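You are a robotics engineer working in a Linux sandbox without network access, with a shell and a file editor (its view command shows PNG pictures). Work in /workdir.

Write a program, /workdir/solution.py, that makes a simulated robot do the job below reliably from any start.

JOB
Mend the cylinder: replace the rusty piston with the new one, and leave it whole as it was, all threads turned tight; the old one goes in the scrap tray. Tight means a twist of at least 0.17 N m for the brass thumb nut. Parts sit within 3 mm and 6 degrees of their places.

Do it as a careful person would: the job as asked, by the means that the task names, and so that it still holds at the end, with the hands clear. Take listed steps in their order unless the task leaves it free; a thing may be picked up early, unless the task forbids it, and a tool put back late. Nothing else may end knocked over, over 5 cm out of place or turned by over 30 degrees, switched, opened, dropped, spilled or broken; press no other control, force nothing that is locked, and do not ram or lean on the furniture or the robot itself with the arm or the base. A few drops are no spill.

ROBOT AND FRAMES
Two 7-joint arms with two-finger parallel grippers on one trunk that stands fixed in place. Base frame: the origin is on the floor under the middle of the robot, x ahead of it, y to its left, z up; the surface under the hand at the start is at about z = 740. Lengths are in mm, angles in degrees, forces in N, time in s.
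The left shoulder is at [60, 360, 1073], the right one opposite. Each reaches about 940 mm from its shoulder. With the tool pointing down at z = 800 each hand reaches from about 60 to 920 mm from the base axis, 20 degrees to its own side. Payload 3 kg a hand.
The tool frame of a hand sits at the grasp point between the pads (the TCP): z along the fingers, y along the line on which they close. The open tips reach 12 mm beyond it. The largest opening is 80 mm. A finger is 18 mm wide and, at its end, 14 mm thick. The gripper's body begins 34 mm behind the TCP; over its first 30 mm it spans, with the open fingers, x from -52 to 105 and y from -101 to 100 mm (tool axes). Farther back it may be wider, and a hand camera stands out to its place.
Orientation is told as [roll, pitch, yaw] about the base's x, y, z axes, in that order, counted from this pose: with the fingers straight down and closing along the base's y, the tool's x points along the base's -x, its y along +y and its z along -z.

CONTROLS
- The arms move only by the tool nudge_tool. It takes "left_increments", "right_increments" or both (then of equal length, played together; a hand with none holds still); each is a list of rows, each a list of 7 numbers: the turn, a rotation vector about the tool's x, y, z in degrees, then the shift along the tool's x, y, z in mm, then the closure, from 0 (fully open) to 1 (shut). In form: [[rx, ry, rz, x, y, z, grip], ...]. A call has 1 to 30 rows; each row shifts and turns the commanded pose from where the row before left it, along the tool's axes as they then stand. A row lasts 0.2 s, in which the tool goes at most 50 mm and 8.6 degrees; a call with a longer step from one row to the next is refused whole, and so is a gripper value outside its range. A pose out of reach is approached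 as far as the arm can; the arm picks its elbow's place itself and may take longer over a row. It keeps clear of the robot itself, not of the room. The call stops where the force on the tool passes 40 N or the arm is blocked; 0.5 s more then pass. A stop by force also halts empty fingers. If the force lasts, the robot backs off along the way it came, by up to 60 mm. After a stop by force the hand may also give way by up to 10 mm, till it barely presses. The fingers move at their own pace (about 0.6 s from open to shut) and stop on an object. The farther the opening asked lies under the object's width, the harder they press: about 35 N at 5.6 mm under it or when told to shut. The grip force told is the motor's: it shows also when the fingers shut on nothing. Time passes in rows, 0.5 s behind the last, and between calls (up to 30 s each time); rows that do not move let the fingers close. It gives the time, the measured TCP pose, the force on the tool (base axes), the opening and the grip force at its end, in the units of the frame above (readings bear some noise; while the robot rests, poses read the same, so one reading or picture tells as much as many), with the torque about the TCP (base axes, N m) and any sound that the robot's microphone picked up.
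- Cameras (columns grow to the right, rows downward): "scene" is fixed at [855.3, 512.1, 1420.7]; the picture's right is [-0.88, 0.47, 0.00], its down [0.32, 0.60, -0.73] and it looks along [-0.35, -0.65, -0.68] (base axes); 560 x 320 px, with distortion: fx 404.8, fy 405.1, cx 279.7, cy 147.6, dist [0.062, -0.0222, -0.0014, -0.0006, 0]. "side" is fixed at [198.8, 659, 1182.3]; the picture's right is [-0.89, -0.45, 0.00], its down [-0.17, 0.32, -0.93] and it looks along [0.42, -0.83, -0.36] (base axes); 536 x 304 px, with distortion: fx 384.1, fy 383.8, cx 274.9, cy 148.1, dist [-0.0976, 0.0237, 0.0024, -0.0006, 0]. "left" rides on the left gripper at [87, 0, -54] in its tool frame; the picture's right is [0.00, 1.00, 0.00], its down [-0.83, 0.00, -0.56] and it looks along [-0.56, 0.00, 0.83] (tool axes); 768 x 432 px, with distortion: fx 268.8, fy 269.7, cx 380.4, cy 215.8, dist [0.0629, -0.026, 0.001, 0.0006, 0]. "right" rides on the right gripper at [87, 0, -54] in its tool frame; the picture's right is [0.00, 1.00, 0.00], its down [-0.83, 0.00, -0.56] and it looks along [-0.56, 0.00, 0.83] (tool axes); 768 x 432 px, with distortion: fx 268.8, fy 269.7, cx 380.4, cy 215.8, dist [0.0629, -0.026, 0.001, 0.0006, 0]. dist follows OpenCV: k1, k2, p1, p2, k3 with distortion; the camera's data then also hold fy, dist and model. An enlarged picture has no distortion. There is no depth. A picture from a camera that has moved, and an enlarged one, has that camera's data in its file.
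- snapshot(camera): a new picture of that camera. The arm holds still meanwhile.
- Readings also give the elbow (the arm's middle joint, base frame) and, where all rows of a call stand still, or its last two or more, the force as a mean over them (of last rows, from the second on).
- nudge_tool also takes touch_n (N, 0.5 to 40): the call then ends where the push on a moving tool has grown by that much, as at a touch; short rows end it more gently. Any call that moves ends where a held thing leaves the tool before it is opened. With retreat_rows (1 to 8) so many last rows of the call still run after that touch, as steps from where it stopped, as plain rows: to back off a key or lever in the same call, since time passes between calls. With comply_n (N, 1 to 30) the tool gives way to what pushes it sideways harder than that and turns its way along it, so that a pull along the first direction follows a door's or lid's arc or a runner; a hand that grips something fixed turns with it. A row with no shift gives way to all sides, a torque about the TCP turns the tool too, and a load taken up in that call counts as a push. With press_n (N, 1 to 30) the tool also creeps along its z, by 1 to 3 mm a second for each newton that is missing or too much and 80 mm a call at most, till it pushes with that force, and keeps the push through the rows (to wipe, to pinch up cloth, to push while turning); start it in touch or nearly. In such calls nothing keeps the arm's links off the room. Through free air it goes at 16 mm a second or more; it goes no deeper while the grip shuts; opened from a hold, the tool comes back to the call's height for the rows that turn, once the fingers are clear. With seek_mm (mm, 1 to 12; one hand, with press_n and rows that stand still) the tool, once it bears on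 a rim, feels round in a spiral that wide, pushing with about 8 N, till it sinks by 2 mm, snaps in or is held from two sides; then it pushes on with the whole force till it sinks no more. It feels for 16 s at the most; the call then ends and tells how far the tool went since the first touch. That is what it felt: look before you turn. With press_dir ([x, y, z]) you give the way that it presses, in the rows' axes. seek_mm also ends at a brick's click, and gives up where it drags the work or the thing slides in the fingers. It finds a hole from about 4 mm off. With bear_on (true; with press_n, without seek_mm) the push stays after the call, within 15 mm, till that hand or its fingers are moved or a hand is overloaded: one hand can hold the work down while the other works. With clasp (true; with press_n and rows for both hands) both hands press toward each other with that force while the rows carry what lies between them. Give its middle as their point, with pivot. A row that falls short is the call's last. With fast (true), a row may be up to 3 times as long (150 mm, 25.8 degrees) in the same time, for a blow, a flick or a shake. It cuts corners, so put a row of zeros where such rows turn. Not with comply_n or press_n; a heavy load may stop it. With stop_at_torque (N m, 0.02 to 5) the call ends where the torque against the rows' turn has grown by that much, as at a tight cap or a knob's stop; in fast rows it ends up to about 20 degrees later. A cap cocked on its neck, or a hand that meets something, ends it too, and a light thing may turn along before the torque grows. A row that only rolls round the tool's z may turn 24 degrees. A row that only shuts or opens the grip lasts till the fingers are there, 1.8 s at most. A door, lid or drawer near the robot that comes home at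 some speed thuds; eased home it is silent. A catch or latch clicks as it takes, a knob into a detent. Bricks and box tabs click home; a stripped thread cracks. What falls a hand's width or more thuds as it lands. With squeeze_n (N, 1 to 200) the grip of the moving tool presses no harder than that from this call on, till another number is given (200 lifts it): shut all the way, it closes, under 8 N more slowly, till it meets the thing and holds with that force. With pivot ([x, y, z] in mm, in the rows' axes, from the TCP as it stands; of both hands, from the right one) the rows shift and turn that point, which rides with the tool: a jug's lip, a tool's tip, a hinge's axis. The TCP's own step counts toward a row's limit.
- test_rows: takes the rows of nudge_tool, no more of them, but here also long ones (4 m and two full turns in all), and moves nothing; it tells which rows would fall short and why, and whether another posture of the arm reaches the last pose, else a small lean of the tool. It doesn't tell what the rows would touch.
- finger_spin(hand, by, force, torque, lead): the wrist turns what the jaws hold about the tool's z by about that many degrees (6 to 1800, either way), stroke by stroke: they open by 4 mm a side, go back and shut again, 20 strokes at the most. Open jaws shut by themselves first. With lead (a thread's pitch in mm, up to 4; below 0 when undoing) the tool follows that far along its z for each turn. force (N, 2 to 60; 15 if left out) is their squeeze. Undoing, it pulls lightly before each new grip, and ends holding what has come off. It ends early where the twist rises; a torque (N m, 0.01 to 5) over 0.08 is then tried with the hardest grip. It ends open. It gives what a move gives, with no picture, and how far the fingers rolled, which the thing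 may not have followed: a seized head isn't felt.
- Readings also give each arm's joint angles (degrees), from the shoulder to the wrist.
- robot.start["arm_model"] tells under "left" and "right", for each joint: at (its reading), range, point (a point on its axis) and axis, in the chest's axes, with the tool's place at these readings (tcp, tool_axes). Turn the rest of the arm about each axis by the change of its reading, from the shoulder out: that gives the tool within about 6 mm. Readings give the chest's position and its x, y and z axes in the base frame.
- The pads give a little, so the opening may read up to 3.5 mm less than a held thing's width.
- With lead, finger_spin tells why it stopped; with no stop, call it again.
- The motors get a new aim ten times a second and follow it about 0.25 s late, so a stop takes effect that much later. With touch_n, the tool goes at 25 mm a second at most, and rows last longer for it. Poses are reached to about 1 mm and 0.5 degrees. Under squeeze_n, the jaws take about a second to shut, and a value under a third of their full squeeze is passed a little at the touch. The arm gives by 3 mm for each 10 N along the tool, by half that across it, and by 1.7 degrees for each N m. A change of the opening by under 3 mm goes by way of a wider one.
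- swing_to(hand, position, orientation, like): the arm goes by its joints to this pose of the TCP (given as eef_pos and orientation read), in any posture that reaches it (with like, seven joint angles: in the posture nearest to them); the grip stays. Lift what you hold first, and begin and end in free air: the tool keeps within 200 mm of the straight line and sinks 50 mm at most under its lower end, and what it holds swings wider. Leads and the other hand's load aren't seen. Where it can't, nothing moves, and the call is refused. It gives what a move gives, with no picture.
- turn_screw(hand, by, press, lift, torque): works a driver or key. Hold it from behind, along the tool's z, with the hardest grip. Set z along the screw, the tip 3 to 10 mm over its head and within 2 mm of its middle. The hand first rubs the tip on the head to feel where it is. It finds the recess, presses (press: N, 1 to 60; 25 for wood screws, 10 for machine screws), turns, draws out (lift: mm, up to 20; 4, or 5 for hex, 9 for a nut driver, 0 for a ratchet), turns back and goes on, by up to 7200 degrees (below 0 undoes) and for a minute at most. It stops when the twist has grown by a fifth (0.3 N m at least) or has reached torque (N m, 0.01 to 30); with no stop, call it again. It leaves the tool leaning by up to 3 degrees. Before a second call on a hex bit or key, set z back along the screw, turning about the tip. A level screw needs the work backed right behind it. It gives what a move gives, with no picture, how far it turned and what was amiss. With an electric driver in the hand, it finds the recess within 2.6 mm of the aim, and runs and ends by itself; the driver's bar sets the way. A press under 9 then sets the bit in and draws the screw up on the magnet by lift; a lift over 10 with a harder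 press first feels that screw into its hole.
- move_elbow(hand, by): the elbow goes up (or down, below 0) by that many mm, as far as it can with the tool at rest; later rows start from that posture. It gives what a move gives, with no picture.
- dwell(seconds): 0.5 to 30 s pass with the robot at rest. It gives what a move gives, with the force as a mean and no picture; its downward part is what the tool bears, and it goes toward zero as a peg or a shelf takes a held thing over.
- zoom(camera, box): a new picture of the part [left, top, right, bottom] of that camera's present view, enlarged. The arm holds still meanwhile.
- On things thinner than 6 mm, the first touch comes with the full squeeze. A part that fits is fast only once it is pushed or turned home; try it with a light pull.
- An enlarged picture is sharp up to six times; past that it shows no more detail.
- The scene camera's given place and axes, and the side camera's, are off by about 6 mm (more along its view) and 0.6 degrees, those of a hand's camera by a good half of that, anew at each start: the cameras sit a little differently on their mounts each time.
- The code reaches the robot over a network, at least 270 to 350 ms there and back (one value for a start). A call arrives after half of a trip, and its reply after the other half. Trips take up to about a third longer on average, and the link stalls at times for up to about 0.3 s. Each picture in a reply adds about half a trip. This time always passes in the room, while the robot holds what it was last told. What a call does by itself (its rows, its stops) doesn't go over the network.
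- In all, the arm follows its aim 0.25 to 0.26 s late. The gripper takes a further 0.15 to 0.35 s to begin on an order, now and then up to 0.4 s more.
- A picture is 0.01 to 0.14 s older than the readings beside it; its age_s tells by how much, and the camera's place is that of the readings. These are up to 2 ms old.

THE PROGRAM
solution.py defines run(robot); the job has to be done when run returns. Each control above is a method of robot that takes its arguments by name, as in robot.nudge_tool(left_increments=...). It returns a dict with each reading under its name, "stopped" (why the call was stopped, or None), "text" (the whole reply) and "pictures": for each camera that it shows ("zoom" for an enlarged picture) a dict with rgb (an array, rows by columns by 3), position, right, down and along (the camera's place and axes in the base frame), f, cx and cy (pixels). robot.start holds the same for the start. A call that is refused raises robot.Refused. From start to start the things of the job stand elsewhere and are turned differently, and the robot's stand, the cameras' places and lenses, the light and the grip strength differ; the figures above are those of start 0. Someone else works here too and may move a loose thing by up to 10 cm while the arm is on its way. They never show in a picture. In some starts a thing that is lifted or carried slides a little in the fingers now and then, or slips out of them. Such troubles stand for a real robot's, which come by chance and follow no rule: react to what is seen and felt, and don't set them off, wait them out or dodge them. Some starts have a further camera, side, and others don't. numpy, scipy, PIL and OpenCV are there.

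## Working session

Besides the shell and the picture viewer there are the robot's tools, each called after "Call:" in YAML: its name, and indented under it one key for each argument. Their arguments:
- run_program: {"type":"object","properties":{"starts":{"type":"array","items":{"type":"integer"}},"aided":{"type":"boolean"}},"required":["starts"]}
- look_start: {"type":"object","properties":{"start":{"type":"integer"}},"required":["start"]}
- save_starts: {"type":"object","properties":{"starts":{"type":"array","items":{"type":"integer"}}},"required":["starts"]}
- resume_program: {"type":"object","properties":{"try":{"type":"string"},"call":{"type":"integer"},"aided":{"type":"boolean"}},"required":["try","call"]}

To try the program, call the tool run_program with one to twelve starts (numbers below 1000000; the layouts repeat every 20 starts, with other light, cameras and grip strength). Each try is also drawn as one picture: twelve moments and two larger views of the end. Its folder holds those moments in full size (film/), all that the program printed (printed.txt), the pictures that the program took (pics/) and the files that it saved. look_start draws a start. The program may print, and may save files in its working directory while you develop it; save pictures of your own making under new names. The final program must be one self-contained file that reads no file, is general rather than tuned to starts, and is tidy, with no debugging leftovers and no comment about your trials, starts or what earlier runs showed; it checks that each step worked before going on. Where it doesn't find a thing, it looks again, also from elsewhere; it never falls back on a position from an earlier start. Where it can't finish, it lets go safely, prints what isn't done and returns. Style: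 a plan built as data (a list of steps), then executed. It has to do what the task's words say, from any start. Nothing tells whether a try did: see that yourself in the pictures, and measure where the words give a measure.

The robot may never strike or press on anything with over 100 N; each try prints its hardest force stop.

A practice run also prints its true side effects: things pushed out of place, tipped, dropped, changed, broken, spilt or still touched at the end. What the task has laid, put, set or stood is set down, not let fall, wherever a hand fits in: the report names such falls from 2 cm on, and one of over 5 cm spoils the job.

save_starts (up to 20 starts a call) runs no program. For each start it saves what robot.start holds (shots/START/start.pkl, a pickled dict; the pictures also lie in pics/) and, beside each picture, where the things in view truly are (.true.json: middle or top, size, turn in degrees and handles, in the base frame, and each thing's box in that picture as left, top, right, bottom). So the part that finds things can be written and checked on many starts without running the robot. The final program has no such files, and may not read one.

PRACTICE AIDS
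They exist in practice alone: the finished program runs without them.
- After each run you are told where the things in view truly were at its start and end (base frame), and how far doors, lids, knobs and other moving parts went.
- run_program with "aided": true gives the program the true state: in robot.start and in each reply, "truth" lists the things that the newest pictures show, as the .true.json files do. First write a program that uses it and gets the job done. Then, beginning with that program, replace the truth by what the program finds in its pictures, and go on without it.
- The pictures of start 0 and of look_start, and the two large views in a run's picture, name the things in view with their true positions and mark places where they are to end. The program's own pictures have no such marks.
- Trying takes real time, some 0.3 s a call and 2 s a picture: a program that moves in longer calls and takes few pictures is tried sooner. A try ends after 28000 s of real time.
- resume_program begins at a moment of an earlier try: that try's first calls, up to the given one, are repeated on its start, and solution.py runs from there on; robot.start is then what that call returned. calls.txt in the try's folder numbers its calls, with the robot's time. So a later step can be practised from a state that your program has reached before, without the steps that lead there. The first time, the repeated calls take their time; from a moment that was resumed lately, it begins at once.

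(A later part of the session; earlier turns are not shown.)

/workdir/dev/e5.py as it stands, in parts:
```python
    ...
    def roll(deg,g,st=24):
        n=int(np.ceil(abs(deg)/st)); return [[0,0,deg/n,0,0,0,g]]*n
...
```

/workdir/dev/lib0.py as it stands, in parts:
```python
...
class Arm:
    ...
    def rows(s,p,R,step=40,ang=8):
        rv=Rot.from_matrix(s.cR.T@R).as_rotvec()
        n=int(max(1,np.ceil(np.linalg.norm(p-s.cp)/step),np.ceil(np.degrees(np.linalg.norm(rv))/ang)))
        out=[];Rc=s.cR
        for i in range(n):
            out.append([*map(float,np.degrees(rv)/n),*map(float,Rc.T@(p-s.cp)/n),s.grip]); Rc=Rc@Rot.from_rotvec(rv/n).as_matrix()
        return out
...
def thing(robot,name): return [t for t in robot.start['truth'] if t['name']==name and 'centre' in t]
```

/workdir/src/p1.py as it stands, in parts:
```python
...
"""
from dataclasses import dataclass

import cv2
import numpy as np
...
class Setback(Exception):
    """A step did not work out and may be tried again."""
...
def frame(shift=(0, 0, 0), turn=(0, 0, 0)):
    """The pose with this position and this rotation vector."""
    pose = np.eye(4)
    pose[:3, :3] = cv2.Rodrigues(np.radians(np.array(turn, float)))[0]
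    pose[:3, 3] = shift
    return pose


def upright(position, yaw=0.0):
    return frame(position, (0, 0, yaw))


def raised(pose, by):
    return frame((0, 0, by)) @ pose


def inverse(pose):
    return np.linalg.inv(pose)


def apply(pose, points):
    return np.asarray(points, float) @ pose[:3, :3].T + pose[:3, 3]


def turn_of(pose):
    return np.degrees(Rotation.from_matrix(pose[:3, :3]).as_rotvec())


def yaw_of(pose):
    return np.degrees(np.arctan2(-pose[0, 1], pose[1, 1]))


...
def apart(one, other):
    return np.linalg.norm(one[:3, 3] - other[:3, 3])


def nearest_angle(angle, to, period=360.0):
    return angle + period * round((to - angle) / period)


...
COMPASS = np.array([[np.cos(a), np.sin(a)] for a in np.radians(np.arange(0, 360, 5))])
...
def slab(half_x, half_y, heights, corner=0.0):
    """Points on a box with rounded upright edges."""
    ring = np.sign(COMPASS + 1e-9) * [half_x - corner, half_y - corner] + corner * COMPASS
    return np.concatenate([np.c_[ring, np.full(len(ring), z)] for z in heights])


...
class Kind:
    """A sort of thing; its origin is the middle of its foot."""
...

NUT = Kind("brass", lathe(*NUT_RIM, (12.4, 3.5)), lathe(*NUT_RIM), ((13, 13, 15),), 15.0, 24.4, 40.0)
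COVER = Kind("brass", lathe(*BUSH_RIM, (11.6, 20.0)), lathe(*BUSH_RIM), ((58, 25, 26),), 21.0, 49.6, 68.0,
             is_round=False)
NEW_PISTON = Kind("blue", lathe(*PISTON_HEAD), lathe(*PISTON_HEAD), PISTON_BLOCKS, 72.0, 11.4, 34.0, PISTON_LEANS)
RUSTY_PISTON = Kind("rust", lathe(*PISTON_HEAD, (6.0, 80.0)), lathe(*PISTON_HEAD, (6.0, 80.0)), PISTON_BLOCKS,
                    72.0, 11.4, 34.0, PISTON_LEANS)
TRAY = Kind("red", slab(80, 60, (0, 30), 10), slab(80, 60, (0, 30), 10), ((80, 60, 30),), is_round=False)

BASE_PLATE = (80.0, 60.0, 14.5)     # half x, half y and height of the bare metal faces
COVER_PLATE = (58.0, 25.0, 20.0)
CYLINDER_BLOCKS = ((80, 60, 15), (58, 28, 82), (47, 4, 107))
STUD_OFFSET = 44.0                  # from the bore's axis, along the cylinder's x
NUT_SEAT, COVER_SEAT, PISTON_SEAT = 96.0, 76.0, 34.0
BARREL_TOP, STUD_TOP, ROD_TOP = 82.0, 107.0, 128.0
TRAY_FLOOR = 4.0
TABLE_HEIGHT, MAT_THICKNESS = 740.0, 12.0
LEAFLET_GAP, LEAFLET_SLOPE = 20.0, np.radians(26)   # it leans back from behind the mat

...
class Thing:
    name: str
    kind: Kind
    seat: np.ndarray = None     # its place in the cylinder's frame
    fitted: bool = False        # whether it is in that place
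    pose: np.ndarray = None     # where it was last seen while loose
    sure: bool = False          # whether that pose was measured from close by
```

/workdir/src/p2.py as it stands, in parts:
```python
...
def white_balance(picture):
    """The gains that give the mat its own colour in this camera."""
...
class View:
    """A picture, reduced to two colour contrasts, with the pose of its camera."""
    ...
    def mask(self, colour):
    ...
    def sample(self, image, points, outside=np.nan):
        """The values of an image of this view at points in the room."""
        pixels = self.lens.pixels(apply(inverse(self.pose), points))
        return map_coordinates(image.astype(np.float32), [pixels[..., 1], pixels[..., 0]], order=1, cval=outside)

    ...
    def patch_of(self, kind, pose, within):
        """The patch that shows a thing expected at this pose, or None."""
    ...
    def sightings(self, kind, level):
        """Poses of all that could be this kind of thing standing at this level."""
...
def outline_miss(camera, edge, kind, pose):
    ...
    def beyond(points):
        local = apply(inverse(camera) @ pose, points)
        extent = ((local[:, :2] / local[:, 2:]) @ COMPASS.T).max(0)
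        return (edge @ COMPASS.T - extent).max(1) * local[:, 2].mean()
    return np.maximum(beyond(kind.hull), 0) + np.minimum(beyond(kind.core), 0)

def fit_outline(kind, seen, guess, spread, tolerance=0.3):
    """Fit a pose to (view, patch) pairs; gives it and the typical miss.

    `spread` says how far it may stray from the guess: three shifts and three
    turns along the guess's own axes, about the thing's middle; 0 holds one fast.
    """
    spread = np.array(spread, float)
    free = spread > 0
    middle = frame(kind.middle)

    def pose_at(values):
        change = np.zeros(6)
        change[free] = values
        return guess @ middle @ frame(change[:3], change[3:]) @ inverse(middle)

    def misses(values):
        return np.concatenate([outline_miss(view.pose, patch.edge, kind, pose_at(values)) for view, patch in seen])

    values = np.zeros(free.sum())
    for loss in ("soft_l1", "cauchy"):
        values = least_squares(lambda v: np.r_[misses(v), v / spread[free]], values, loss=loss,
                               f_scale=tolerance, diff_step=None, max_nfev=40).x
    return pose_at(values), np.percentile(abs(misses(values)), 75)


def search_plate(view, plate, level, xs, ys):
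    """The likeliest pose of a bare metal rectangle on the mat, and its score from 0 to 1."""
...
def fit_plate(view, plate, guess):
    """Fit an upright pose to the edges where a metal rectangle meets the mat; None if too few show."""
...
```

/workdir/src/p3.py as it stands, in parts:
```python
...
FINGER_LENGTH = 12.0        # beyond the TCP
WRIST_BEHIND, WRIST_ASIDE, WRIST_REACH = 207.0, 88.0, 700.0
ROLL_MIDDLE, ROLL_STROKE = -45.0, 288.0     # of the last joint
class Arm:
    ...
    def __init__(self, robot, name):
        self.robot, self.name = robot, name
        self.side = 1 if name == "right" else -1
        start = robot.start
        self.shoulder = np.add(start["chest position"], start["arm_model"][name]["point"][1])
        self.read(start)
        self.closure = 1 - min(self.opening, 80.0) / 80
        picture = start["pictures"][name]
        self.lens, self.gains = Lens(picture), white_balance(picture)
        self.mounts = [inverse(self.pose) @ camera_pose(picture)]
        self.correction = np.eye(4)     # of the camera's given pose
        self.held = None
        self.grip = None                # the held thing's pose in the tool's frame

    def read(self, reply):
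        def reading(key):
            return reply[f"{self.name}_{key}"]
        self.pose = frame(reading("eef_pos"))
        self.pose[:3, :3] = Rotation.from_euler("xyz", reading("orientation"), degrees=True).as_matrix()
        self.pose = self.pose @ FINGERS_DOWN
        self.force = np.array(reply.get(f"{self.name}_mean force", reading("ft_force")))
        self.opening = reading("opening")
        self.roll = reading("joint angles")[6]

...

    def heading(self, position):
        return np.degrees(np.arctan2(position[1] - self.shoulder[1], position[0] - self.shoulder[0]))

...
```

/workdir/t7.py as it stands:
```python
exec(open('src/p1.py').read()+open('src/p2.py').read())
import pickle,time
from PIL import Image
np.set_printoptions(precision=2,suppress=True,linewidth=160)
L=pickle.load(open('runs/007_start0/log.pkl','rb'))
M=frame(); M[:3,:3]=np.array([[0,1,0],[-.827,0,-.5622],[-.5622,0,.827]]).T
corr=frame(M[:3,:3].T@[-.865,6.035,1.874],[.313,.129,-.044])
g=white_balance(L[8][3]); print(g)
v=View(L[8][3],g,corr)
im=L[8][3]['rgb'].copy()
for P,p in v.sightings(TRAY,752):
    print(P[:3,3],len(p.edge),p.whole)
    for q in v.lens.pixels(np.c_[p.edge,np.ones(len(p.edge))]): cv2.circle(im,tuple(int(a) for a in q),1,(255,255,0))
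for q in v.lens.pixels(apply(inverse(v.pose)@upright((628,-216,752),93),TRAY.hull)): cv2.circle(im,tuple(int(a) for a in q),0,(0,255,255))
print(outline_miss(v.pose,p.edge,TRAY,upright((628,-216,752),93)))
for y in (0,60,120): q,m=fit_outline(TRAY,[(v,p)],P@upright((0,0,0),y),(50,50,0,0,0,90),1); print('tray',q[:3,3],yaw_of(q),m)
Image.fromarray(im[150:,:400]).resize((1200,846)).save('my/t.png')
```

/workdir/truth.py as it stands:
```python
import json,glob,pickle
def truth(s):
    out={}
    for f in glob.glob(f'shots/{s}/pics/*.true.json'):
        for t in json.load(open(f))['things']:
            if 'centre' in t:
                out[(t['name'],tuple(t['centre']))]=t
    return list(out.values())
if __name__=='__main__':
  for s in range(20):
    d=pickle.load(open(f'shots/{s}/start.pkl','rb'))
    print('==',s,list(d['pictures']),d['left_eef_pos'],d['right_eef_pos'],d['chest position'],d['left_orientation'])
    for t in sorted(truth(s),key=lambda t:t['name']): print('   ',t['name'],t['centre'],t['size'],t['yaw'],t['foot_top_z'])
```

View /workdir/my/t.png

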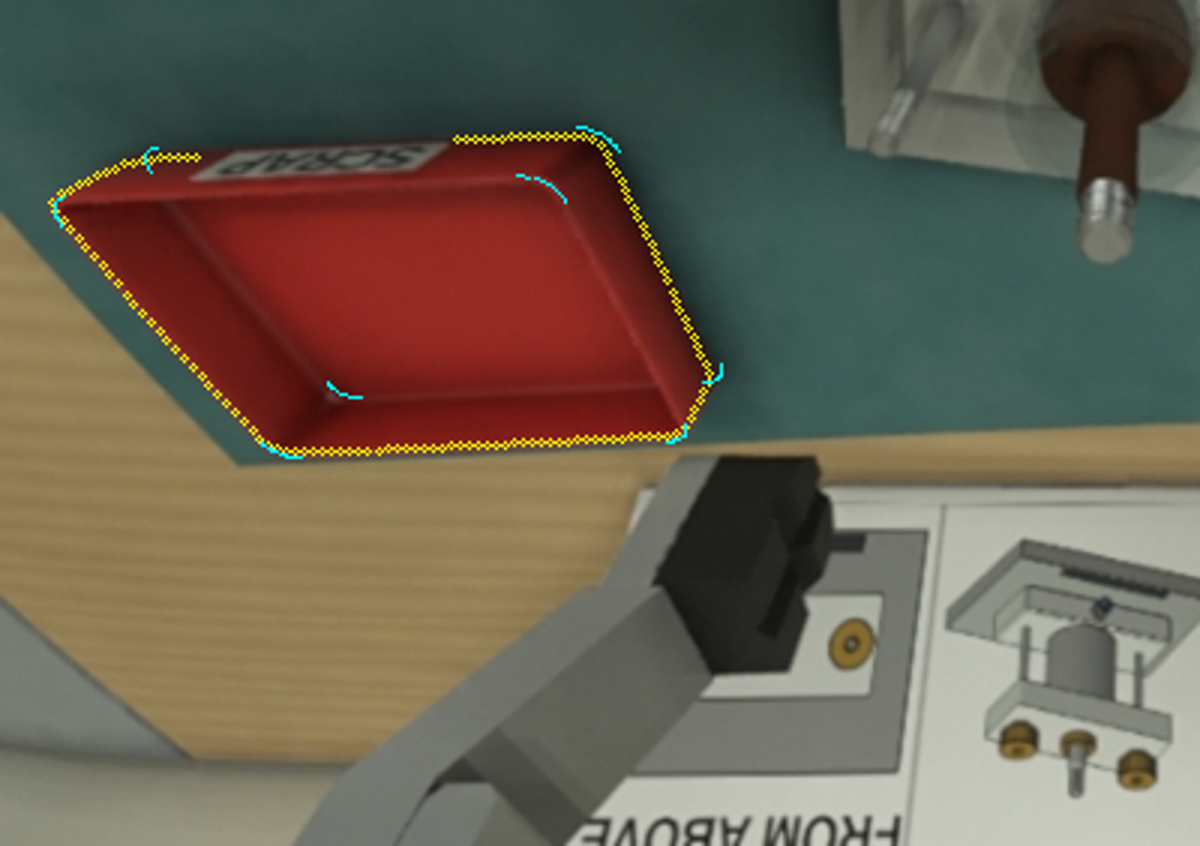

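```bash
cd /workdir; python3 - <<'E'
s=open('src/p2.py').read()
s=s.replace('''    for loss in ("soft_l1", "cauchy"):
        values = least_squares(lambda v: np.r_[misses(v), v / spread[free]], values, loss=loss,
                               f_scale=tolerance, diff_step=None, max_nfev=40).x
''','''    for loss, scale in (("linear", 1), ("soft_l1", 2 * tolerance), ("cauchy", tolerance)):
        values = least_squares(lambda v: np.r_[misses(v), v / spread[free]], values, loss=loss,
                               f_scale=scale, max_nfev=40).x
''')
open('src/p2.py','w').write(s)
s=open('src/p1.py').read()
s=s.replace('TRAY = Kind("red", slab(80, 60, (0, 30), 10), slab(80, 60, (0, 30), 10), ((80, 60, 30),), is_round=False)','TRAY_SHELL = np.r_[slab(77, 57, (0,), 10), slab(80, 60, (30,), 10)]\nTRAY = Kind("red", TRAY_SHELL, TRAY_SHELL, ((80, 60, 30),), is_round=False)')
open('src/p1.py','w').write(s)
E
python3 t7.py | tail -3; python3 t6.py | tail -26; ls shots/15 shots/15/pics; cat shots/15/pics/*left.true.json | head -c 2500
```

```text
tray [ 609.97 -204.67  752.  ] 13.620307431399443 17.735451875733172
tray [ 618.44 -209.53  752.  ] 61.656355659071956 12.157709714639108
tray [ 613.84 -222.19  752.  ] 119.20087673581004 13.05368832952222
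18 16 [601.54 179.87 752.  ] 0.31 120 0.05
18 11 [601.9  180.85 752.  ] 0.56 221 0.05
0 nutmat [ 449.45 -130.63  752.  ] 0.13 186 0.99 [ 447.23 -130.43  756.12] 0.05 [ 450.7 -130.3  898.3]
8 bare [ 448.73 -130.67  752.  ] 0.12 119 0.91 [ 448.79 -131.36  751.15] 0.11 [516.8  32.5 940.4]
8 bare [ 450.12 -190.2   752.  ] 0.14 122 0.89 [ 450.52 -194.41  748.12] 0.15 [516.8  32.5 940.4]
7 covermat [469.43 199.   752.  ] 0.06 160 0.93 [469.58 199.57 750.96] 0.05 [469.5 199.3 900.8]
8 bare [468.43 197.21 752.  ] 0.4 96 0.8 [471.13 208.11 738.25] 0.17 [516.8  32.5 940.4]
2 nonuts [516.2  31.6 828. ] 0.1 129 0.91 [515.    31.67 829.63] 0.05 [515.9  30.6 940.1]
3 nonuts [516.2   31.41 828.  ] 0.05 124 0.87 [516.28  31.74 827.65] 0.04 [517.4  31.5 910.7]
4 covergrip [516.43  30.05 828.  ] 0.14 153 0.85 [517.01  32.39 826.88] 0.09 [517.1  31.8 849.9]
12 tray [ 627.   -216.57  756.  ] 0.17 105 0.88 [ 626.94 -216.56  756.23] 0.17 [ 628.2 -217.1  920.9]
9 withrusty [529.33  30.85 786.  ] 1.77 68 0.62 [529.08  30.85 786.65] 1.82 [516.8  32.5 940.4]
11 rustyhand [517.22  34.97 876.  ] 0.95 63 0.84 [519.12  38.87 867.06] 1.54 [516.7  32.6 960.5]
1 nuthand [524.25  73.09 906.  ] 0.27 184 1.02 [525.97  76.05 907.81] 0.06 [525.6  75.5 921.2]
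6 coverhand [516.79  30.28 903.  ] 0.04 207 0.96 [516.81  30.37 902.96] 0.04 [517.7  31.2 924.4]
tray [ 609.97 -204.67  752.  ] 13.620307431399443 17.735451875733172
tray [ 618.44 -209.53  752.  ] 61.656355659071956 12.157709714639108
tray [ 613.84 -222.19  752.  ] 119.20087673581004 13.05368832952222
4 [517.5  32.5 752. ] 80.0 0.57 (array([517.02,  32.05, 752.  ]), np.float64(80.22)) 1.18
4 [507.5 -22.5 752. ] 168.0 0.7 (array([507.32, -22.76, 752.  ]), np.float64(170.3)) 1.13
5 [517.5  30.  752. ] 80.0 0.43 (array([517.31,  31.67, 752.  ]), np.float64(80.18)) 1.18
5 [507.5 -22.5 752. ] 172.0 0.63 (array([507.84, -22.25, 752.  ]), np.float64(170.13)) 1.13
8 [517.5  32.5 752. ] 80.0 0.86 (array([516.78,  31.54, 752.  ]), np.float64(80.29)) 1.09
8 [470.  197.5 752. ] 80.0 0.91 (array([468.99, 197.87, 752.  ]), np.float64(80.15)) 1.1
10 [517.5  32.5 752. ] 80.0 0.8 (array([517.56,  31.99, 752.  ]), np.float64(80.3)) 1.06
10 [470.  197.5 752. ] 80.0 0.83 (array([470.33, 197.79, 752.  ]), np.float64(80.12)) 1.07
shots/15:
pics
start.pkl

shots/15/pics:
000_left.json
000_left.png
000_left.true.json
000_right.json
000_right.png
000_right.true.json
000_scene.json
000_scene.png
000_scene.true.json
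000_side.json
000_side.png
000_side.true.json
{"time_s": 0.0, "things": [{"name": "demonstration cylinder", "centre": [529.0, 38.0, 805.0], "size": [160.0, 120.0, 107.0], "yaw": -79.0, "tilt": 0, "foot_top_z": [752.0, 859.0], "box": [109, -8, 308, 147]}, {"name": "new piston", "centre": [751.0, 163.0, 778.0], "size": [39.0, 39.0, 94.0], "yaw": 22.0, "tilt": 62, "foot_top_z": [735.0, 821.0], "box": [334, 211, 361, 272]}, {"name": "cylinder cover", "centre": [529.0, 38.0, 841.0], "size": [116.0, 50.0, 26.0], "yaw": -79.0, "tilt": 0, "foot_top_z": [828.0, 854.0], "box": [85, 44, 253, 138]}, {"name": "brass thumb nut", "centre": [520.0, 82.0, 855.0], "size": [25.0, 25.0, 15.0], "yaw": -79.0, "tilt": 0, "foot_top_z": [848.0, 863.0], "box": [189, 67, 231, 105]}, {"name": "brass thumb nut", "centre": [537.0, -5.0, 855.0], "size": [25.0, 25.0, 15.0], "yaw": -79.0, "tilt": 0, "foot_top_z": [848.0, 863.0], "box": [90, 91, 134, 125]}, {"name": "rusty piston", "centre": [529.0, 38.0, 833.0], "size": [39.0, 39.0, 94.0], "yaw": -79.0, "tilt": 0, "foot_top_z": [786.0, 880.0], "box": [135, 87, 174, 111]}, {"name": "scrap tray", "top": [588.0, -235.0, 756.0], "size": [150.0, 110.0], "yaw": 88.0}, {"name": "scrap tray", "centre": [588.0, -235.0, 767.0], "size": [160.0, 120.0, 30.0], "yaw": -92.0, "tilt": 0, "foot_top_z": [752.0, 782.0], "box": [-29, 76, 103, 186]}, {"name": "cylinder service board", "centre": [535.0, 16.0, 746.0], "size": [800.0, 320.0, 12.0], "yaw": -92.0, "tilt": 0, "foot_top_z": [740.0, 752.0], "box": [-29, -25, 590, 209]}, {"name": "cylinder leaflet", "centre": [872.0, 98.0, 873.0], "size": [420.0, 193.0, 265.0], "yaw": -81.0, "tilt": 0, "foot_top_z": [740.0, 1005.0], "box": [157, 224, 462, 450]}]}
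```

```bash
cd /workdir; python3 - <<'E'
s=open('src/p2.py').read()
s=s.replace('''        extent = ((local[:, :2] / local[:, 2:]) @ COMPASS.T).max(0)
        return (edge @ COMPASS.T - extent).max(1) * local[:, 2].mean()
''','''        flat = local[:, :2] / np.maximum(local[:, 2:], 1.0)
        corners = flat[cv2.convexHull(flat.astype(np.float32), returnPoints=False)[:, 0]]
        normals = (np.roll(corners, -1, axis=0) - corners) @ [[0, -1], [1, 0]]
        normals /= np.linalg.norm(normals, axis=1, keepdims=True) + 1e-12
        return (edge @ normals.T - (corners * normals).sum(1)).max(1) * local[:, 2].mean()
''')
open('src/p2.py','w').write(s)
E
python3 t7.py | tail -3; python3 t6.py | tail -26 | head -18
```

```text
tray [ 625.15 -214.69  752.  ] 24.581562300502895 14.431523921841894
tray [ 626.43 -215.55  752.  ] 92.49138492123335 1.735659991884327
tray [ 626.43 -215.55  752.  ] 92.49247272477601 1.7348072688398346
18 16 [601.52 179.88 752.  ] 0.29 120 0.04
18 11 [601.87 180.83 752.  ] 0.51 221 0.07
0 nutmat [ 449.46 -130.63  752.  ] 0.13 186 0.99 [ 447.16 -130.43  756.25] 0.04 [ 450.7 -130.3  898.3]
8 bare [ 448.73 -130.68  752.  ] 0.12 119 0.91 [ 448.77 -131.08  751.51] 0.12 [516.8  32.5 940.4]
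8 bare [ 450.13 -190.21  752.  ] 0.14 122 0.89 [ 450.43 -193.5   748.97] 0.15 [516.8  32.5 940.4]
7 covermat [469.44 199.01 752.  ] 0.06 160 0.93 [469.57 199.53 751.06] 0.05 [469.5 199.3 900.8]
8 bare [468.41 197.23 752.  ] 0.42 96 0.8 [471.11 208.01 738.39] 0.17 [516.8  32.5 940.4]
2 nonuts [516.2  31.6 828. ] 0.11 129 0.91 [514.95  31.67 829.72] 0.05 [515.9  30.6 940.1]
3 nonuts [516.2   31.42 828.  ] 0.05 124 0.87 [516.27  31.7  827.71] 0.05 [517.4  31.5 910.7]
4 covergrip [516.44  30.07 828.  ] 0.14 153 0.85 [517.    32.33 826.91] 0.09 [517.1  31.8 849.9]
12 tray [ 626.98 -216.56  756.  ] 0.22 105 0.88 [ 626.86 -216.55  756.43] 0.19 [ 628.2 -217.1  920.9]
9 withrusty [529.31  30.82 786.  ] 1.76 68 0.62 [528.6   30.82 787.84] 1.89 [516.8  32.5 940.4]
11 rustyhand [517.23  34.93 876.  ] 0.86 63 0.84 [519.12  38.81 867.16] 1.68 [516.7  32.6 960.5]
1 nuthand [524.29  73.05 906.  ] 0.31 184 1.02 [526.02  76.13 907.87] 0.06 [525.6  75.5 921.2]
6 coverhand [516.8  30.3 903. ] 0.04 207 0.96 [516.81  30.34 902.98] 0.04 [517.7  31.2 924.4]
tray [ 625.15 -214.69  752.  ] 24.581562300502895 14.431523921841894
tray [ 626.43 -215.55  752.  ] 92.49138492123335 1.735659991884327
tray [ 626.43 -215.55  752.  ] 92.49247272477601 1.7348072688398346
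```

```bash
cd /workdir; cat t5.py; head -12 runs/007_start0/calls.txt; tail -5 runs/007_start0/calls.txt; ls runs/007_start0; python3 - <<'E'
import pickle
d=pickle.load(open('shots/0/start.pkl','rb')); print(d.keys()); print(d['arm_model']['right'])
E
```

```text
import pickle,numpy as np,cv2
from scipy.optimize import least_squares
from scipy.ndimage import map_coordinates
from scipy.spatial.transform import Rotation as Rot
np.set_printoptions(precision=3,suppress=True,linewidth=160)
log=pickle.load(open('runs/003_start0/log.pkl','rb'))
M=np.array([[0,1,0],[-.827,0,-.5622],[-.5622,0,.827]]).T; T=np.array([86.7,0,-53.8])
a=np.linspace(0,2*np.pi,72,endpoint=False); D=np.c_[np.cos(a),np.sin(a)]
def solid(prof): return np.concatenate([np.c_[r*D,np.full(72,z)] for r,z in prof])
obs=[]
init=np.array([[510,-11,863],[525,75,863],[517,32,854.]])
for i,(tag,p,R,z) in enumerate(log[:6]):
    A=np.array([z['right'],z['down'],z['along']]).T; A=Rot.from_matrix(A).as_matrix()
    f=cv2.GaussianBlur(z['rgb'].astype(np.float32),(0,0),0.8)
    y=(f[...,1]-f[...,2])/(f[...,1]+f[...,2]+10)
    m=(y>0.33).astype(np.uint8)
    cs,_=cv2.findContours(m,cv2.RETR_EXTERNAL,cv2.CHAIN_APPROX_NONE)
    for c in cs:
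        if cv2.contourArea(c)<2000: continue
        h=cv2.convexHull(c); c=c[:,0].astype(float)
        keep=np.array([cv2.pointPolygonTest(h,tuple(q),True)<3 for q in c])&(c[:,0]>1)&(c[:,1]>1)&(c[:,0]<766)&(c[:,1]<433)
        e=(c[keep]-[z['cx'],z['cy']])/z['f']
        q=(init-z['position'])@A; k=np.argmin(np.linalg.norm(q[:,:2]/q[:,2:]-e.mean(0),axis=1))
        if i>=5 and k!=0: continue
        obs.append((i,k,e[::2],z['position'],A,p+R@T,R@M,z['f']))
def res(x,mode,det=False,use=range(6)):
    dR=Rot.from_rotvec(np.radians(x[:3])).as_matrix(); P=x[6:15].reshape(3,3)
    out=[]
    for i,k,e,C,A,C2,A2,f in obs:
        if i not in use: continue
        r0,h0=(x[16],6) if k==2 else (x[15],11.5)
        if mode==1: C=C2
        C=C+A@M.T@x[3:6]; A=A@dR
        def miss(prof):
            q=(solid(prof)+P[k]-C)@A; h=((q[:,:2]/q[:,2:])@D.T).max(0)
            return ((e@D.T-h).max(1)+.5/f)*q[:,2].mean()
        top=[(r0-.6,0),(r0,-.8)]
        r=np.minimum(miss(top),0)+np.maximum(miss(top+[(r0,-h0)]),0); out.append(r)
        if det: print(i,k,len(r),np.median(r).round(2),np.sqrt(np.mean(r**2)).round(2))
    return np.concatenate(out+[x[:3]/5,x[3:6]/30,(x[15:17]-[12.2,11.5])*30])
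for mode,use in [(0,range(6)),(1,range(6)),(0,[0,1,2,3]),(0,[1,2,3,4]),(0,[0,3,4,5])]:
    x0=np.r_[np.zeros(6),init.ravel(),12.2,11.5]
    s=least_squares(res,x0,args=(mode,False,use),loss='soft_l1',f_scale=.15)
    print(mode,list(use),round(s.cost,2),s.x[:6],s.x[6:15],s.x[15:],np.linalg.norm(s.x[6:8]-s.x[9:11]).round(2))
    if mode==0 and len(use)==6: X=s.x
# plate
def rect(z,c,yaw,half,zz,reach=4):
    A=Rot.from_matrix(np.array([z['right'],z['down'],z['along']]).T).as_matrix(); C=z['position']+A@M.T@X[3:6]; A=A@Rot.from_rotvec(np.radians(X[:3])).as_matrix()
    K=np.array([[z['f'],0,z['cx']],[0,z.get('fy',z['f']),z['cy']],[0,0,1]]); dist=np.array(z.get('dist',np.zeros(5)),float)
    f=cv2.GaussianBlur(z['rgb'].astype(np.float32),(0,0),0.7); lin=f[...,1]-f[...,0]; t=lin/(f[...,1]+f[...,0]+10)
    P=[];N=[]
    for ax in (0,1):
        for sg in (-1,1):
            for u in np.arange(-half[1-ax]+5,half[1-ax]-4,2.):
                p=np.zeros(2);n=np.zeros(2);p[ax]=sg*half[ax];p[1-ax]=u;n[ax]=sg;P.append(p);N.append(n)
    P=np.array(P);N=np.array(N); x=np.array([*c,np.radians(yaw),0.])
    for it in range(3):
        R=np.array([[np.cos(x[2]),-np.sin(x[2])],[np.sin(x[2]),np.cos(x[2])]]); s=np.linspace(-reach,reach,41)
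        W=(P[:,None]+N[:,None]*s[None,:,None])@R.T+x[:2]
        q=(np.c_[W.reshape(-1,2),np.full(W.size//2,zz)]-C)@A
        uv=cv2.projectPoints(q,np.zeros(3),np.zeros(3),K,dist)[0].reshape(-1,2)
        pr=map_coordinates(t,uv.T[::-1],order=1,cval=np.nan).reshape(len(P),-1)
        o=pr[:,-6:].mean(1);i=pr[:,:6].mean(1)
        ok=(o>.13)&(i<.07)&(i>-.05)&np.isfinite(pr).all(1)
        fr=np.clip((o[:,None]-pr)/(o-i)[:,None],0,1); fr=np.clip((fr-.3)/.4,0,1); d=-reach+2*reach*fr.mean(1)
        J=np.c_[N@R.T,P[:,0]*N[:,1]-P[:,1]*N[:,0],np.ones(len(P))][ok]
        r=least_squares(lambda v:np.r_[J@v-d[ok],v[3]*2],np.zeros(4),loss='cauchy',f_scale=.3)
        x[:3]+=r.x[:3]
    return x[:2].round(2),np.degrees(x[2]).round(2),r.x[3].round(2),ok.sum(),np.median(abs(r.fun)).round(2)
L=pickle.load(open('runs/007_start0/log.pkl','rb'))
for zz in (762,764,766):
  print(zz)
  for k in (4,5,8,10,13,15): print('  ',L[k][0],rect(L[k][3],(518,31),81,(80,60),zz))
for k in (7,8,10,11): print('  cover',L[k][0],rect(L[k][3],(469,199),81,(58,25),772))
1 1.9 s nudge_tool
2 4.4 s nudge_tool
3 4.7 s zoom
4 7.3 s nudge_tool
5 7.5 s zoom
6 11.5 s nudge_tool
7 11.8 s zoom
8 14.7 s nudge_tool
9 14.8 s zoom
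10 17.0 s nudge_tool
11 17.4 s zoom
12 20.6 s nudge_tool
109 261.2 s zoom
110 263.2 s nudge_tool
111 263.5 s zoom
112 265.4 s nudge_tool
113 265.7 s zoom
calls.txt
film
film.png
log.pkl
pics
printed.txt
solution.py
dict_keys(['stopped', 'text', 'time', 'left_eef_pos', 'left_orientation', 'left_ft_force', 'left_wrist_torque', 'left_opening', 'left_grip_force', 'left_joint angles', 'left_elbow', 'right_eef_pos', 'right_orientation', 'right_ft_force', 'right_wrist_torque', 'right_opening', 'right_grip_force', 'right_joint angles', 'right_elbow', 'chest position', 'chest axes', 'pictures', 'arm_model'])
{'at': [7.74, -11.94, 6.72, 140.11, 1.76, 51.76, 13.2], 'range': [[-164.0, 164.0], [-99.0, 99.0], [-164.0, 164.0], [6.0, 174.0], [-164.0, 164.0], [-33.0, 179.0], [-209.0, 119.0]], 'point': [[60.0, -360.0, 0.0], [60.0, -360.0, 0.0], [-4.8, -368.8, 309.2], [73.3, -348.4, 326.1], [416.0, -265.3, 153.2], [416.0, -265.3, 153.2], [501.7, -245.1, 46.2]], 'axis': [[0.0, 0.0, 1.0], [-0.1347, 0.9909, 0.0], [-0.2051, -0.0279, 0.9784], [-0.2473, 0.9686, -0.0242], [0.7646, 0.1798, -0.6189], [-0.2289, 0.9735, 0.0], [0.0001, 0.0, -1.0]], 'slides': [False, False, False, False, False, False, False], 'tcp': [501.7, -245.1, -53.8], 'tool_axes': [[-1.0, -0.0005, -0.0001], [-0.0005, 1.0, 0.0], [0.0001, 0.0, -1.0]]}
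```

```bash
cd /workdir; python3 - <<'E'
s=open('src/p1.py').read()
s=s.replace('''from dataclasses import dataclass
''','''from dataclasses import dataclass
''')
s=s.replace("15.0, 24.4, 40.0)","15.0, 24.4, 33.0)")
s=s.replace('''TABLE_HEIGHT, MAT_THICKNESS = 740.0, 12.0
''','''THREAD_LENGTH, THREAD_PITCH = 6.0, 1.0
TABLE_LEVEL = 740.0
MAT_LEVEL = TABLE_LEVEL + 12.0
''')
s=s.replace('''    seat: np.ndarray = None     # its place in the cylinder's frame
    fitted: bool = False        # whether it is in that place
''','''    seat: np.ndarray = None     # its place in the cylinder's frame
    entry: float = 0.0          # how far over that place it first meets the cylinder
    fitted: bool = False        # whether it is on the cylinder
''')
open('src/p1.py','w').write(s)

s=open('src/p3.py').read()
a=s.index('    def heading(self')
s=s[:a]+'''    def heading(self, pose):
        return np.degrees(np.arctan2(pose[1, 3] - self.shoulder[1], pose[0, 3] - self.shoulder[0]))

    def middle_yaw(self, pose):
        """The tool's yaw when it is at this place with the last joint in the middle of its range."""
        return self.heading(pose) - self.side * ROLL_MIDDLE

    def yaw(self):
        """The tool's yaw, counted on through whole turns as the last joint has it."""
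        return nearest_angle(yaw_of(self.pose), self.heading(self.pose) - self.side * self.roll)

    def roll_room(self, way):
        """How far the tool can still roll clockwise (way 1) or the other way (-1)."""
        return ROLL_STROKE / 2 + way * (self.yaw() - self.middle_yaw(self.pose))

    def overreach(self, pose):
        """By how many mm a pose lies beyond comfortable reach."""
        x, y, z = apply(inverse(pose), self.shoulder)
        return np.hypot(z + WRIST_BEHIND, np.hypot(x, y) - WRIST_ASIDE) - WRIST_REACH

    def row(self, turn=(0, 0, 0), shift=(0, 0, 0)):
        return [*map(float, turn), *map(float, shift), float(self.closure)]

    def jaw_rows(self, opening):
        self.closure = 1 - opening / 80
        return [self.row()]

    def roll_rows(self, angle, step=24.0):
        count = int(np.ceil(abs(angle) / step))
        return [self.row(turn=(0, 0, angle / count)) for _ in range(count)]

    def rows_through(self, targets, step):
        """Rows for straight moves from pose to pose; a wide turn goes the way that the last joint allows."""
        poses, first = [self.pose], self.yaw()
        for target in targets:
            here = poses[-1]
            last = nearest_angle(yaw_of(target), first)
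            if abs(last - first) > 5:
                last = nearest_angle(last, self.middle_yaw(target))
            lean = frame(turn=(0, 0, -first)) @ here
            change = turn_of(inverse(lean) @ frame(turn=(0, 0, -last)) @ target)
            angle = abs(last - first) + np.linalg.norm(change)
            count = max(1, int(np.ceil(max(apart(here, target) / step, angle / 8))))
            for share in np.arange(1, count + 1) / count:
                pose = frame(turn=(0, 0, first + share * (last - first))) @ lean @ frame(turn=share * change)
                pose[:3, 3] = here[:3, 3] + share * (target[:3, 3] - here[:3, 3])
                poses.append(pose)
            first = last
        steps = [inverse(a) @ b for a, b in zip(poses, poses[1:])]
        return [self.row(turn_of(s), s[:3, 3]) for s in steps]

    def play(self, rows, **options):
        """Run rows; gives the reason if they were stopped. Notices a lost load."""
        stopped = None
        for first in range(0, len(rows), 30):
            reply = self.robot.nudge_tool(**{f"{self.name}_increments": rows[first:first + 30]}, **options)
            self.read(reply)
            stopped = reply["stopped"]
            if stopped:
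                break
        if self.held and self.opening < self.held.kind.width / 2:
            lost, self.held = self.held, None
            lost.pose, lost.sure = self.pose @ self.grip, False
            raise Setback(f"the {lost.name} slipped out of the fingers")
        return stopped

    def set_jaws(self, opening, **options):
        self.play(self.jaw_rows(opening), **options)

    def move(self, *targets, step=35.0):
        """Move through free air."""
        stopped = self.play(self.rows_through(targets, step))
        if stopped or apart(self.pose, targets[-1]) > 12:
            raise Setback(f"the {self.name} arm did not get where it was going ({stopped})")

    def creep(self, target, force=6.0, step=5.0):
        """Move slowly until something is touched; gives whether it was."""
        return bool(self.play(self.rows_through([target], step), touch_n=force))

    def approach(self, target, tolerance=0.7):
        """Creep to a pose where nothing should be in the way, and take out the error that is left."""
        tip = self.grip if self.held else np.eye(4)
        for _ in range(4):
            if apart(self.pose @ tip, target @ tip) < tolerance:
                break
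            if self.creep(target):
                raise Setback(f"something is in the way of the {self.name} hand")

    def rise(self, height):
        if self.pose[2, 3] < height - 3:
            self.move(raised(self.pose, height - self.pose[2, 3]), step=20.0)


'''
s=s.replace('''        self.opening = reading("opening")
''','''        self.twist = self.pose[:3, 2] @ reading("wrist_torque")
        self.opening = reading("opening")
''')
s=s.replace('''        self.grip = None                # the held thing's pose in the tool's frame
''','''        self.grip = None                # the held thing's pose in the tool's frame
        self.grip_seen = None           # the same as the camera last made it out
''')
open('src/p3.py','w').write(s)
E
cat > src/p4.py <<'E'
# ---------------------------------------------------------------- the bench

CELL = 4.0
GRID_X, GRID_Y = np.arange(200, 1050, CELL), np.arange(-750, 750, CELL)
GRID = np.stack(np.meshgrid(GRID_X, GRID_Y, [MAT_LEVEL], indexing="ij"), axis=-1)[:, :, 0]
HAND_RADIUS = 146.0     # swept by the gripper's body as it rolls
BODY_BEHIND = 34.0


def hand_boxes(opening):
    """The hand as boxes in the tool's frame: lowest and highest corner of each."""
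    tips, links = opening / 2 + 16, opening / 2 + 32
    return np.array([[(-10, -tips, -12), (10, tips, FINGER_LENGTH)],
                     [(-14, -links, -BODY_BEHIND), (14, links, -12)],
                     [(-52, -101, -200), (105, 101, -BODY_BEHIND)]])


def block_points(blocks):
    """Points all over the tops of (half x, half y, top) boxes."""
    def across(half):
        return np.linspace(-half, half, int(half / 6) + 2)
    return np.array([(x, y, top) for half_x, half_y, top in blocks for x in across(half_x) for y in across(half_y)])


class Bench:
    """What is known of the things on the table."""

    def __init__(self):
        self.nuts = [Thing(name, NUT, frame((side * STUD_OFFSET, 0, NUT_SEAT)), STUD_TOP - NUT_SEAT, True)
                     for name, side in (("first nut", -1), ("second nut", 1))]
        self.tray = Thing("scrap tray", TRAY)
        self.things = {thing.name: thing for thing in (
            *self.nuts, self.tray,
            Thing("cover", COVER, frame((0, 0, COVER_SEAT)), ROD_TOP - COVER_SEAT, True),
            Thing("rusty piston", RUSTY_PISTON, frame((0, 0, PISTON_SEAT)), BARREL_TOP - PISTON_SEAT, True),
            Thing("new piston", NEW_PISTON, frame((0, 0, PISTON_SEAT)), BARREL_TOP - PISTON_SEAT))}
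        self.cylinder = None
        self.mat_seen = np.zeros(GRID.shape[:2], np.uint8)
        self.mat, self.mat_half = None, None    # its x points away from the robot
        self.room = None                        # distance from each grid point to what is not bare mat

    def pose_of(self, thing):
        return self.cylinder @ thing.seat if thing.fitted else thing.pose

    def note_mat(self, views):
        """Take in where these views show bare mat."""
        bare = np.any([view.sample(view.mask("mat"), GRID, 0.0) > 0.5 for view in views], axis=0)
        bare = cv2.morphologyEx(bare.astype(np.uint8), cv2.MORPH_OPEN, np.ones((7, 7), np.uint8))
        self.room = CELL * cv2.distanceTransform(bare, cv2.DIST_L2, 5)
        self.mat_seen |= bare
        count, labels, stats, _ = cv2.connectedComponentsWithStats(self.mat_seen)
        pieces = [i for i in range(1, count) if stats[i, cv2.CC_STAT_AREA] * CELL ** 2 > 10000]
        if not pieces:
            raise Setback("the mat is not in sight")
        points = GRID[np.isin(labels, pieces)][:, :2]
        middle, _, angle = cv2.minAreaRect(points.astype(np.float32))
        self.mat = upright((*middle, MAT_LEVEL), nearest_angle(angle, 0, 90))
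        self.mat_half = abs((points - middle) @ self.mat[:2, :2]).max(0)

    def beyond_mat(self, pose):
        return (abs((inverse(self.mat) @ pose)[:2, 3]) - self.mat_half).max()

    def in_tray(self, pose, margin=0.0):
        return bool(np.all(abs((inverse(self.tray.pose) @ pose)[:2, 3]) < np.array(TRAY.blocks[0][:2]) - margin))

    def note_cylinder(self, view, tolerance):
        """Check the cylinder's place by its base plate and follow it if it has moved; gives whether it was seen."""
        pose = None if self.cylinder is None else fit_plate(view, BASE_PLATE, self.cylinder)
        if pose is None:
            pose, score = search_plate(view, BASE_PLATE, MAT_LEVEL, GRID_X, GRID_Y)
            pose = fit_plate(view, BASE_PLATE, pose) if score > 0.5 else None
        if pose is None:
            return False
        if self.cylinder is None:
            self.cylinder = pose
        pose = upright(pose[:3, 3], nearest_angle(yaw_of(pose), yaw_of(self.cylinder), 180))
        if max(apart(pose @ nut.seat, self.cylinder @ nut.seat) for nut in self.nuts) > tolerance:
            self.cylinder = pose
        return True

    def note_thing(self, view, thing):
        """Follow a loose thing to the nearest patch that could be it; gives whether there is one."""
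        kind = thing.kind
        if thing.pose is not None and view.patch_of(kind, thing.pose, 8.0):
            return True
        taken = [view.patch_of(other.kind, self.pose_of(other), 10.0) for other in self.things.values()
                 if other is not thing and other.kind.colour == kind.colour and self.pose_of(other) is not None]
        found = [(pose, patch) for pose, patch in view.sightings(kind, MAT_LEVEL)
                 if self.beyond_mat(pose) < 70
                 and not any(other and np.linalg.norm(other.middle - patch.middle) < 0.02 for other in taken)]
        if kind is TRAY:
            fits = [fit_outline(kind, [(view, patch)], pose @ upright((0, 0, 0), yaw), (50, 50, 0, 0, 0, 90), 1.0)
                    for pose, patch in found for yaw in (0, 60, 120)]
            poses = [pose for pose, miss in sorted(fits, key=lambda fit: fit[1])[:1] if miss < 5]
        elif kind is COVER:
            poses = [self.cover_round(view, pose, thing.pose) for pose, _ in found]
            poses = [pose for pose in poses if pose is not None]
        else:
            poses = [pose for pose, _ in found]
        if not poses:
            return False
        thing.pose = min(poses, key=lambda pose: self.beyond_mat(pose) if thing.pose is None else apart(pose, thing.pose))
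        thing.sure = kind is TRAY
        return True

    @staticmethod
    def cover_round(view, bush, before):
        """The cover's pose if its plate shows round this bush, else None."""
        xs, ys = (bush[i, 3] + np.arange(-90, 90, 2.0) for i in (0, 1))
        pose, score = search_plate(view, COVER_PLATE, MAT_LEVEL, xs, ys)
        if score < 0.55 or apart(pose, bush) > 15:
            return None
        return upright(pose[:3, 3], nearest_angle(yaw_of(pose), yaw_of(before), 180))

    def before_leaflet(self, points):
        """How far points are, along the table, from where the leaflet may lean."""
        local = apply(inverse(self.mat), points)
        return self.mat_half[0] + LEAFLET_GAP + (points[..., 2] - TABLE_LEVEL) * np.tan(LEAFLET_SLOPE) - local[..., 0]

    def free_height(self, pose, load=0.0):
        """The height from which a hand with a load this deep can go and turn anywhere near this place."""
        over_cylinder = MAT_LEVEL + ROD_TOP + 18 + max(load, FINGER_LENGTH)
        gap = self.before_leaflet(np.array([*pose[:2, 3], over_cylinder + BODY_BEHIND])) - HAND_RADIUS - 10
        return over_cylinder + np.clip(-gap / np.tan(LEAFLET_SLOPE), 0, max(0, LEAFLET_TOP - over_cylinder - 15))

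    def obstacles(self, but, at_cylinder):
        """Points on all that a hand must miss as it handles a thing."""
        bodies = [(thing.kind.blocks, self.pose_of(thing)) for thing in self.things.values()
                  if thing is not but and self.pose_of(thing) is not None and not (thing.fitted and at_cylinder)]
        if not at_cylinder:
            bodies.append((CYLINDER_BLOCKS, self.cylinder))
        return np.concatenate([apply(pose, block_points(blocks)) for blocks, pose in bodies])

    def clearance(self, tool, opening, obstacles):
        """The smallest gap between the hand and the obstacles, the leaflet or the mat."""
        boxes = hand_boxes(opening)
        local = apply(inverse(tool), obstacles)[:, None]
        gap = np.maximum(boxes[:, 0] - local, local - boxes[:, 1]).max(2).min()
        corners = apply(tool, [corner for box in boxes for corner in product(*box.T)])
        return min(gap, self.before_leaflet(corners).min(), corners[-8:, 2].min() - MAT_LEVEL)

    def parking(self, thing, arms):
        """Poses on bare mat for a thing: roomy, near the cylinder and in reach of both arms if that can be."""
        radius = np.hypot(*thing.kind.blocks[0][:2])
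        spots, room = GRID[::5, ::5].reshape(-1, 3), self.room[::5, ::5].ravel()
        spots, room = spots[room > radius + 12], room[room > radius + 12]
        far = np.max([np.linalg.norm((spots - arm.shoulder)[:, :2], axis=1) for arm in arms], axis=0)
        score = (abs(np.linalg.norm(spots - self.cylinder[:3, 3], axis=1) - 180)
                 + 3 * np.maximum(0, radius + 45 - room) + 0.7 * np.maximum(0, far - 740))
        return [upright(spot) for spot in spots[np.argsort(score)[:40]]]


E
python3 - <<'E'
s=open('/workdir/src/p1.py').read()
s=s.replace("from dataclasses import dataclass\n","from dataclasses import dataclass\nfrom itertools import product\n")
s=s.replace("LEAFLET_GAP, LEAFLET_SLOPE = 20.0, np.radians(26)   # it leans back from behind the mat","LEAFLET_GAP, LEAFLET_SLOPE, LEAFLET_TOP = 20.0, np.radians(26), 1005.0  # it leans back from behind the mat")
open('/workdir/src/p1.py','w').write(s)
E
cat > t8.py <<'E'
exec(''.join(open(f'src/p{i}.py').read() for i in (1,2,3,4)))
import pickle,time,sys
from truth import truth
np.set_printoptions(precision=1,suppress=True,linewidth=160)
for s in range(20):
    d=pickle.load(open(f'shots/{s}/start.pkl','rb')); T={t['name']:t for t in truth(s)}
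    t0=time.time()
    V=[View(d['pictures'][k],white_balance(d['pictures'][k])) for k in ('left','right')]
    b=Bench(); b.note_mat(V)
    m=T['cylinder service board']; a=np.radians(m['yaw']+90)
    far=np.array(m['centre'][:2])+160*np.array([np.cos(a),np.sin(a)])
    out=f"{s} mat yaw {yaw_of(b.mat)-m['yaw']-90:.1f} far {apply(inverse(b.mat),[*far,752])[0]-b.mat_half[0]:.0f} half {b.mat_half}"
    ok=[b.note_cylinder(v,3) for v in V]
    c=T['demonstration cylinder']
    out+=f" cyl {ok} "+(f"{b.cylinder[:2,3]-c['centre'][:2]} {nearest_angle(yaw_of(b.cylinder)-c['yaw'],0,180):.1f}" if b.cylinder is not None else '')
    if b.cylinder is not None:
      for n in ('new piston','scrap tray'):
        th=b.things[n]; ok=[int(b.note_thing(v,th)) for v in V]
        out+=f" {n[:3]} {ok} "+(f"{th.pose[:2,3]-T[n]['centre'][:2]}" if th.pose is not None else '')
    print(out,round(time.time()-t0,1))
E
python3 t8.py
```

```text
0 mat yaw -0.3 far 1 half [160.1 401.3] cyl [True, True] [ 1.8 -6.6] 0.1 new [1, 0] [-2.3 -1.1] scr [0, 1] [ 0.2 -8.4] 1.4
1 mat yaw -0.2 far 3 half [161.9 397.5] cyl [True, True] [0.5 2.2] 0.2 new [1, 1] [2.2 4.1] scr [0, 1] [-0.9 -0.5] 1.2
2 mat yaw -0.3 far 7 half [158.9 399.2] cyl [True, True] [-8.6 -4.3] 0.0 new [1, 1] [-2.4 -7.9] scr [1, 1] [-14.2  -3.6] 1.4
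3 mat yaw 0.5 far 4 half [107.7 399.6] cyl [False, False]  1.1
4 mat yaw 0.4 far 3 half [137.3 394.5] cyl [False, True] [2.  0.6] -0.4 new [1, 1] [-1.6 -1.1] scr [1, 1] [-1.2 -1.4] 1.4
5 mat yaw -0.1 far 1 half [157.3 397.5] cyl [True, True] [-1.   3.5] -0.2 new [1, 1] [-6.3  2. ] scr [0, 1] [-0.6 -1.3] 1.1
6 mat yaw 0.1 far -0 half [143.2 399.7] cyl [False, True] [ 3.1 -2.2] -0.3 new [1, 0] [2.5 4.2] scr [1, 1] [ 2.1 -9.4] 1.4
7 mat yaw -0.1 far 3 half [158.1 394.5] cyl [True, True] [1.  0.8] -0.0 new [1, 1] [-7.  -1.6] scr [0, 1] [-2.6  2.7] 1.1
8 mat yaw -0.3 far 5 half [158.9 398.9] cyl [False, True] [-0.5 -2.8] -0.2 new [1, 1] [0.6 2. ] scr [1, 1] [-2.9 -3.4] 1.8
9 mat yaw -0.2 far 5 half [160.6 405.4] cyl [True, True] [-6.3  4.2] 0.4 new [1, 1] [-7.9  2.4] scr [1, 1] [-2.9 -0.1] 1.2
10 mat yaw -0.2 far 3 half [138.3 398.1] cyl [True, True] [-1.8 -2.6] -0.2 new [1, 0] [-4.3 -6.2] scr [0, 1] [-2.3 -4.3] 1.0
11 mat yaw 0.4 far 4 half [157.1 398.2] cyl [False, True] [-0.5 -0.9] -0.5 new [1, 1] [2.  0.9] scr [0, 1] [-2.7 -2.7] 1.8
12 mat yaw 0.2 far 5 half [157.4 395.4] cyl [True, True] [-2.5  0.5] 0.4 new [1, 1] [1.1 0.4] scr [0, 1] [-5.6 -0.3] 1.4
13 mat yaw -0.3 far 1 half [156.7 394.1] cyl [True, True] [2.7 3.7] 0.5 new [1, 1] [2.9 5.3] scr [1, 1] [-0.   7.8] 1.8
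14 mat yaw -0.4 far -7 half [167.8 412.7] cyl [True, True] [6.4 6.7] -0.4 new [1, 1] [11.5 12.1] scr [1, 1] [5.4 1.1] 1.7
15 mat yaw 0.9 far 1 half [157.9 400.2] cyl [True, True] [-1.3 -0. ] 0.3 new [1, 1] [-39.8   3.5] scr [1, 1] [-7.9 -2.7] 0.9
16 mat yaw 0.4 far 6 half [156.7 395. ] cyl [True, True] [-2.1 -4.4] 0.4 new [1, 1] [ 0.6 -1.8] scr [0, 1] [-5.3 -4.3] 1.8
17 mat yaw 0.4 far 3 half [160.8 400.9] cyl [True, True] [-1.8 -2.7] 0.1 new [1, 1] [-0.7  4.4] scr [1, 1] [-5.4 -4.6] 1.2
18 mat yaw -0.4 far 7 half [156.3 397.7] cyl [True, True] [-1.4  0.1] -0.1 new [1, 1] [0.3 2.5] scr [1, 1] [-5.5  1.2] 2.4
19 mat yaw -0.0 far 1 half [159.2 398.3] cyl [True, True] [-0.1  2.6] 0.4 new [0, 0]  scr [1, 1] [-2.3  2.9] 1.7
```

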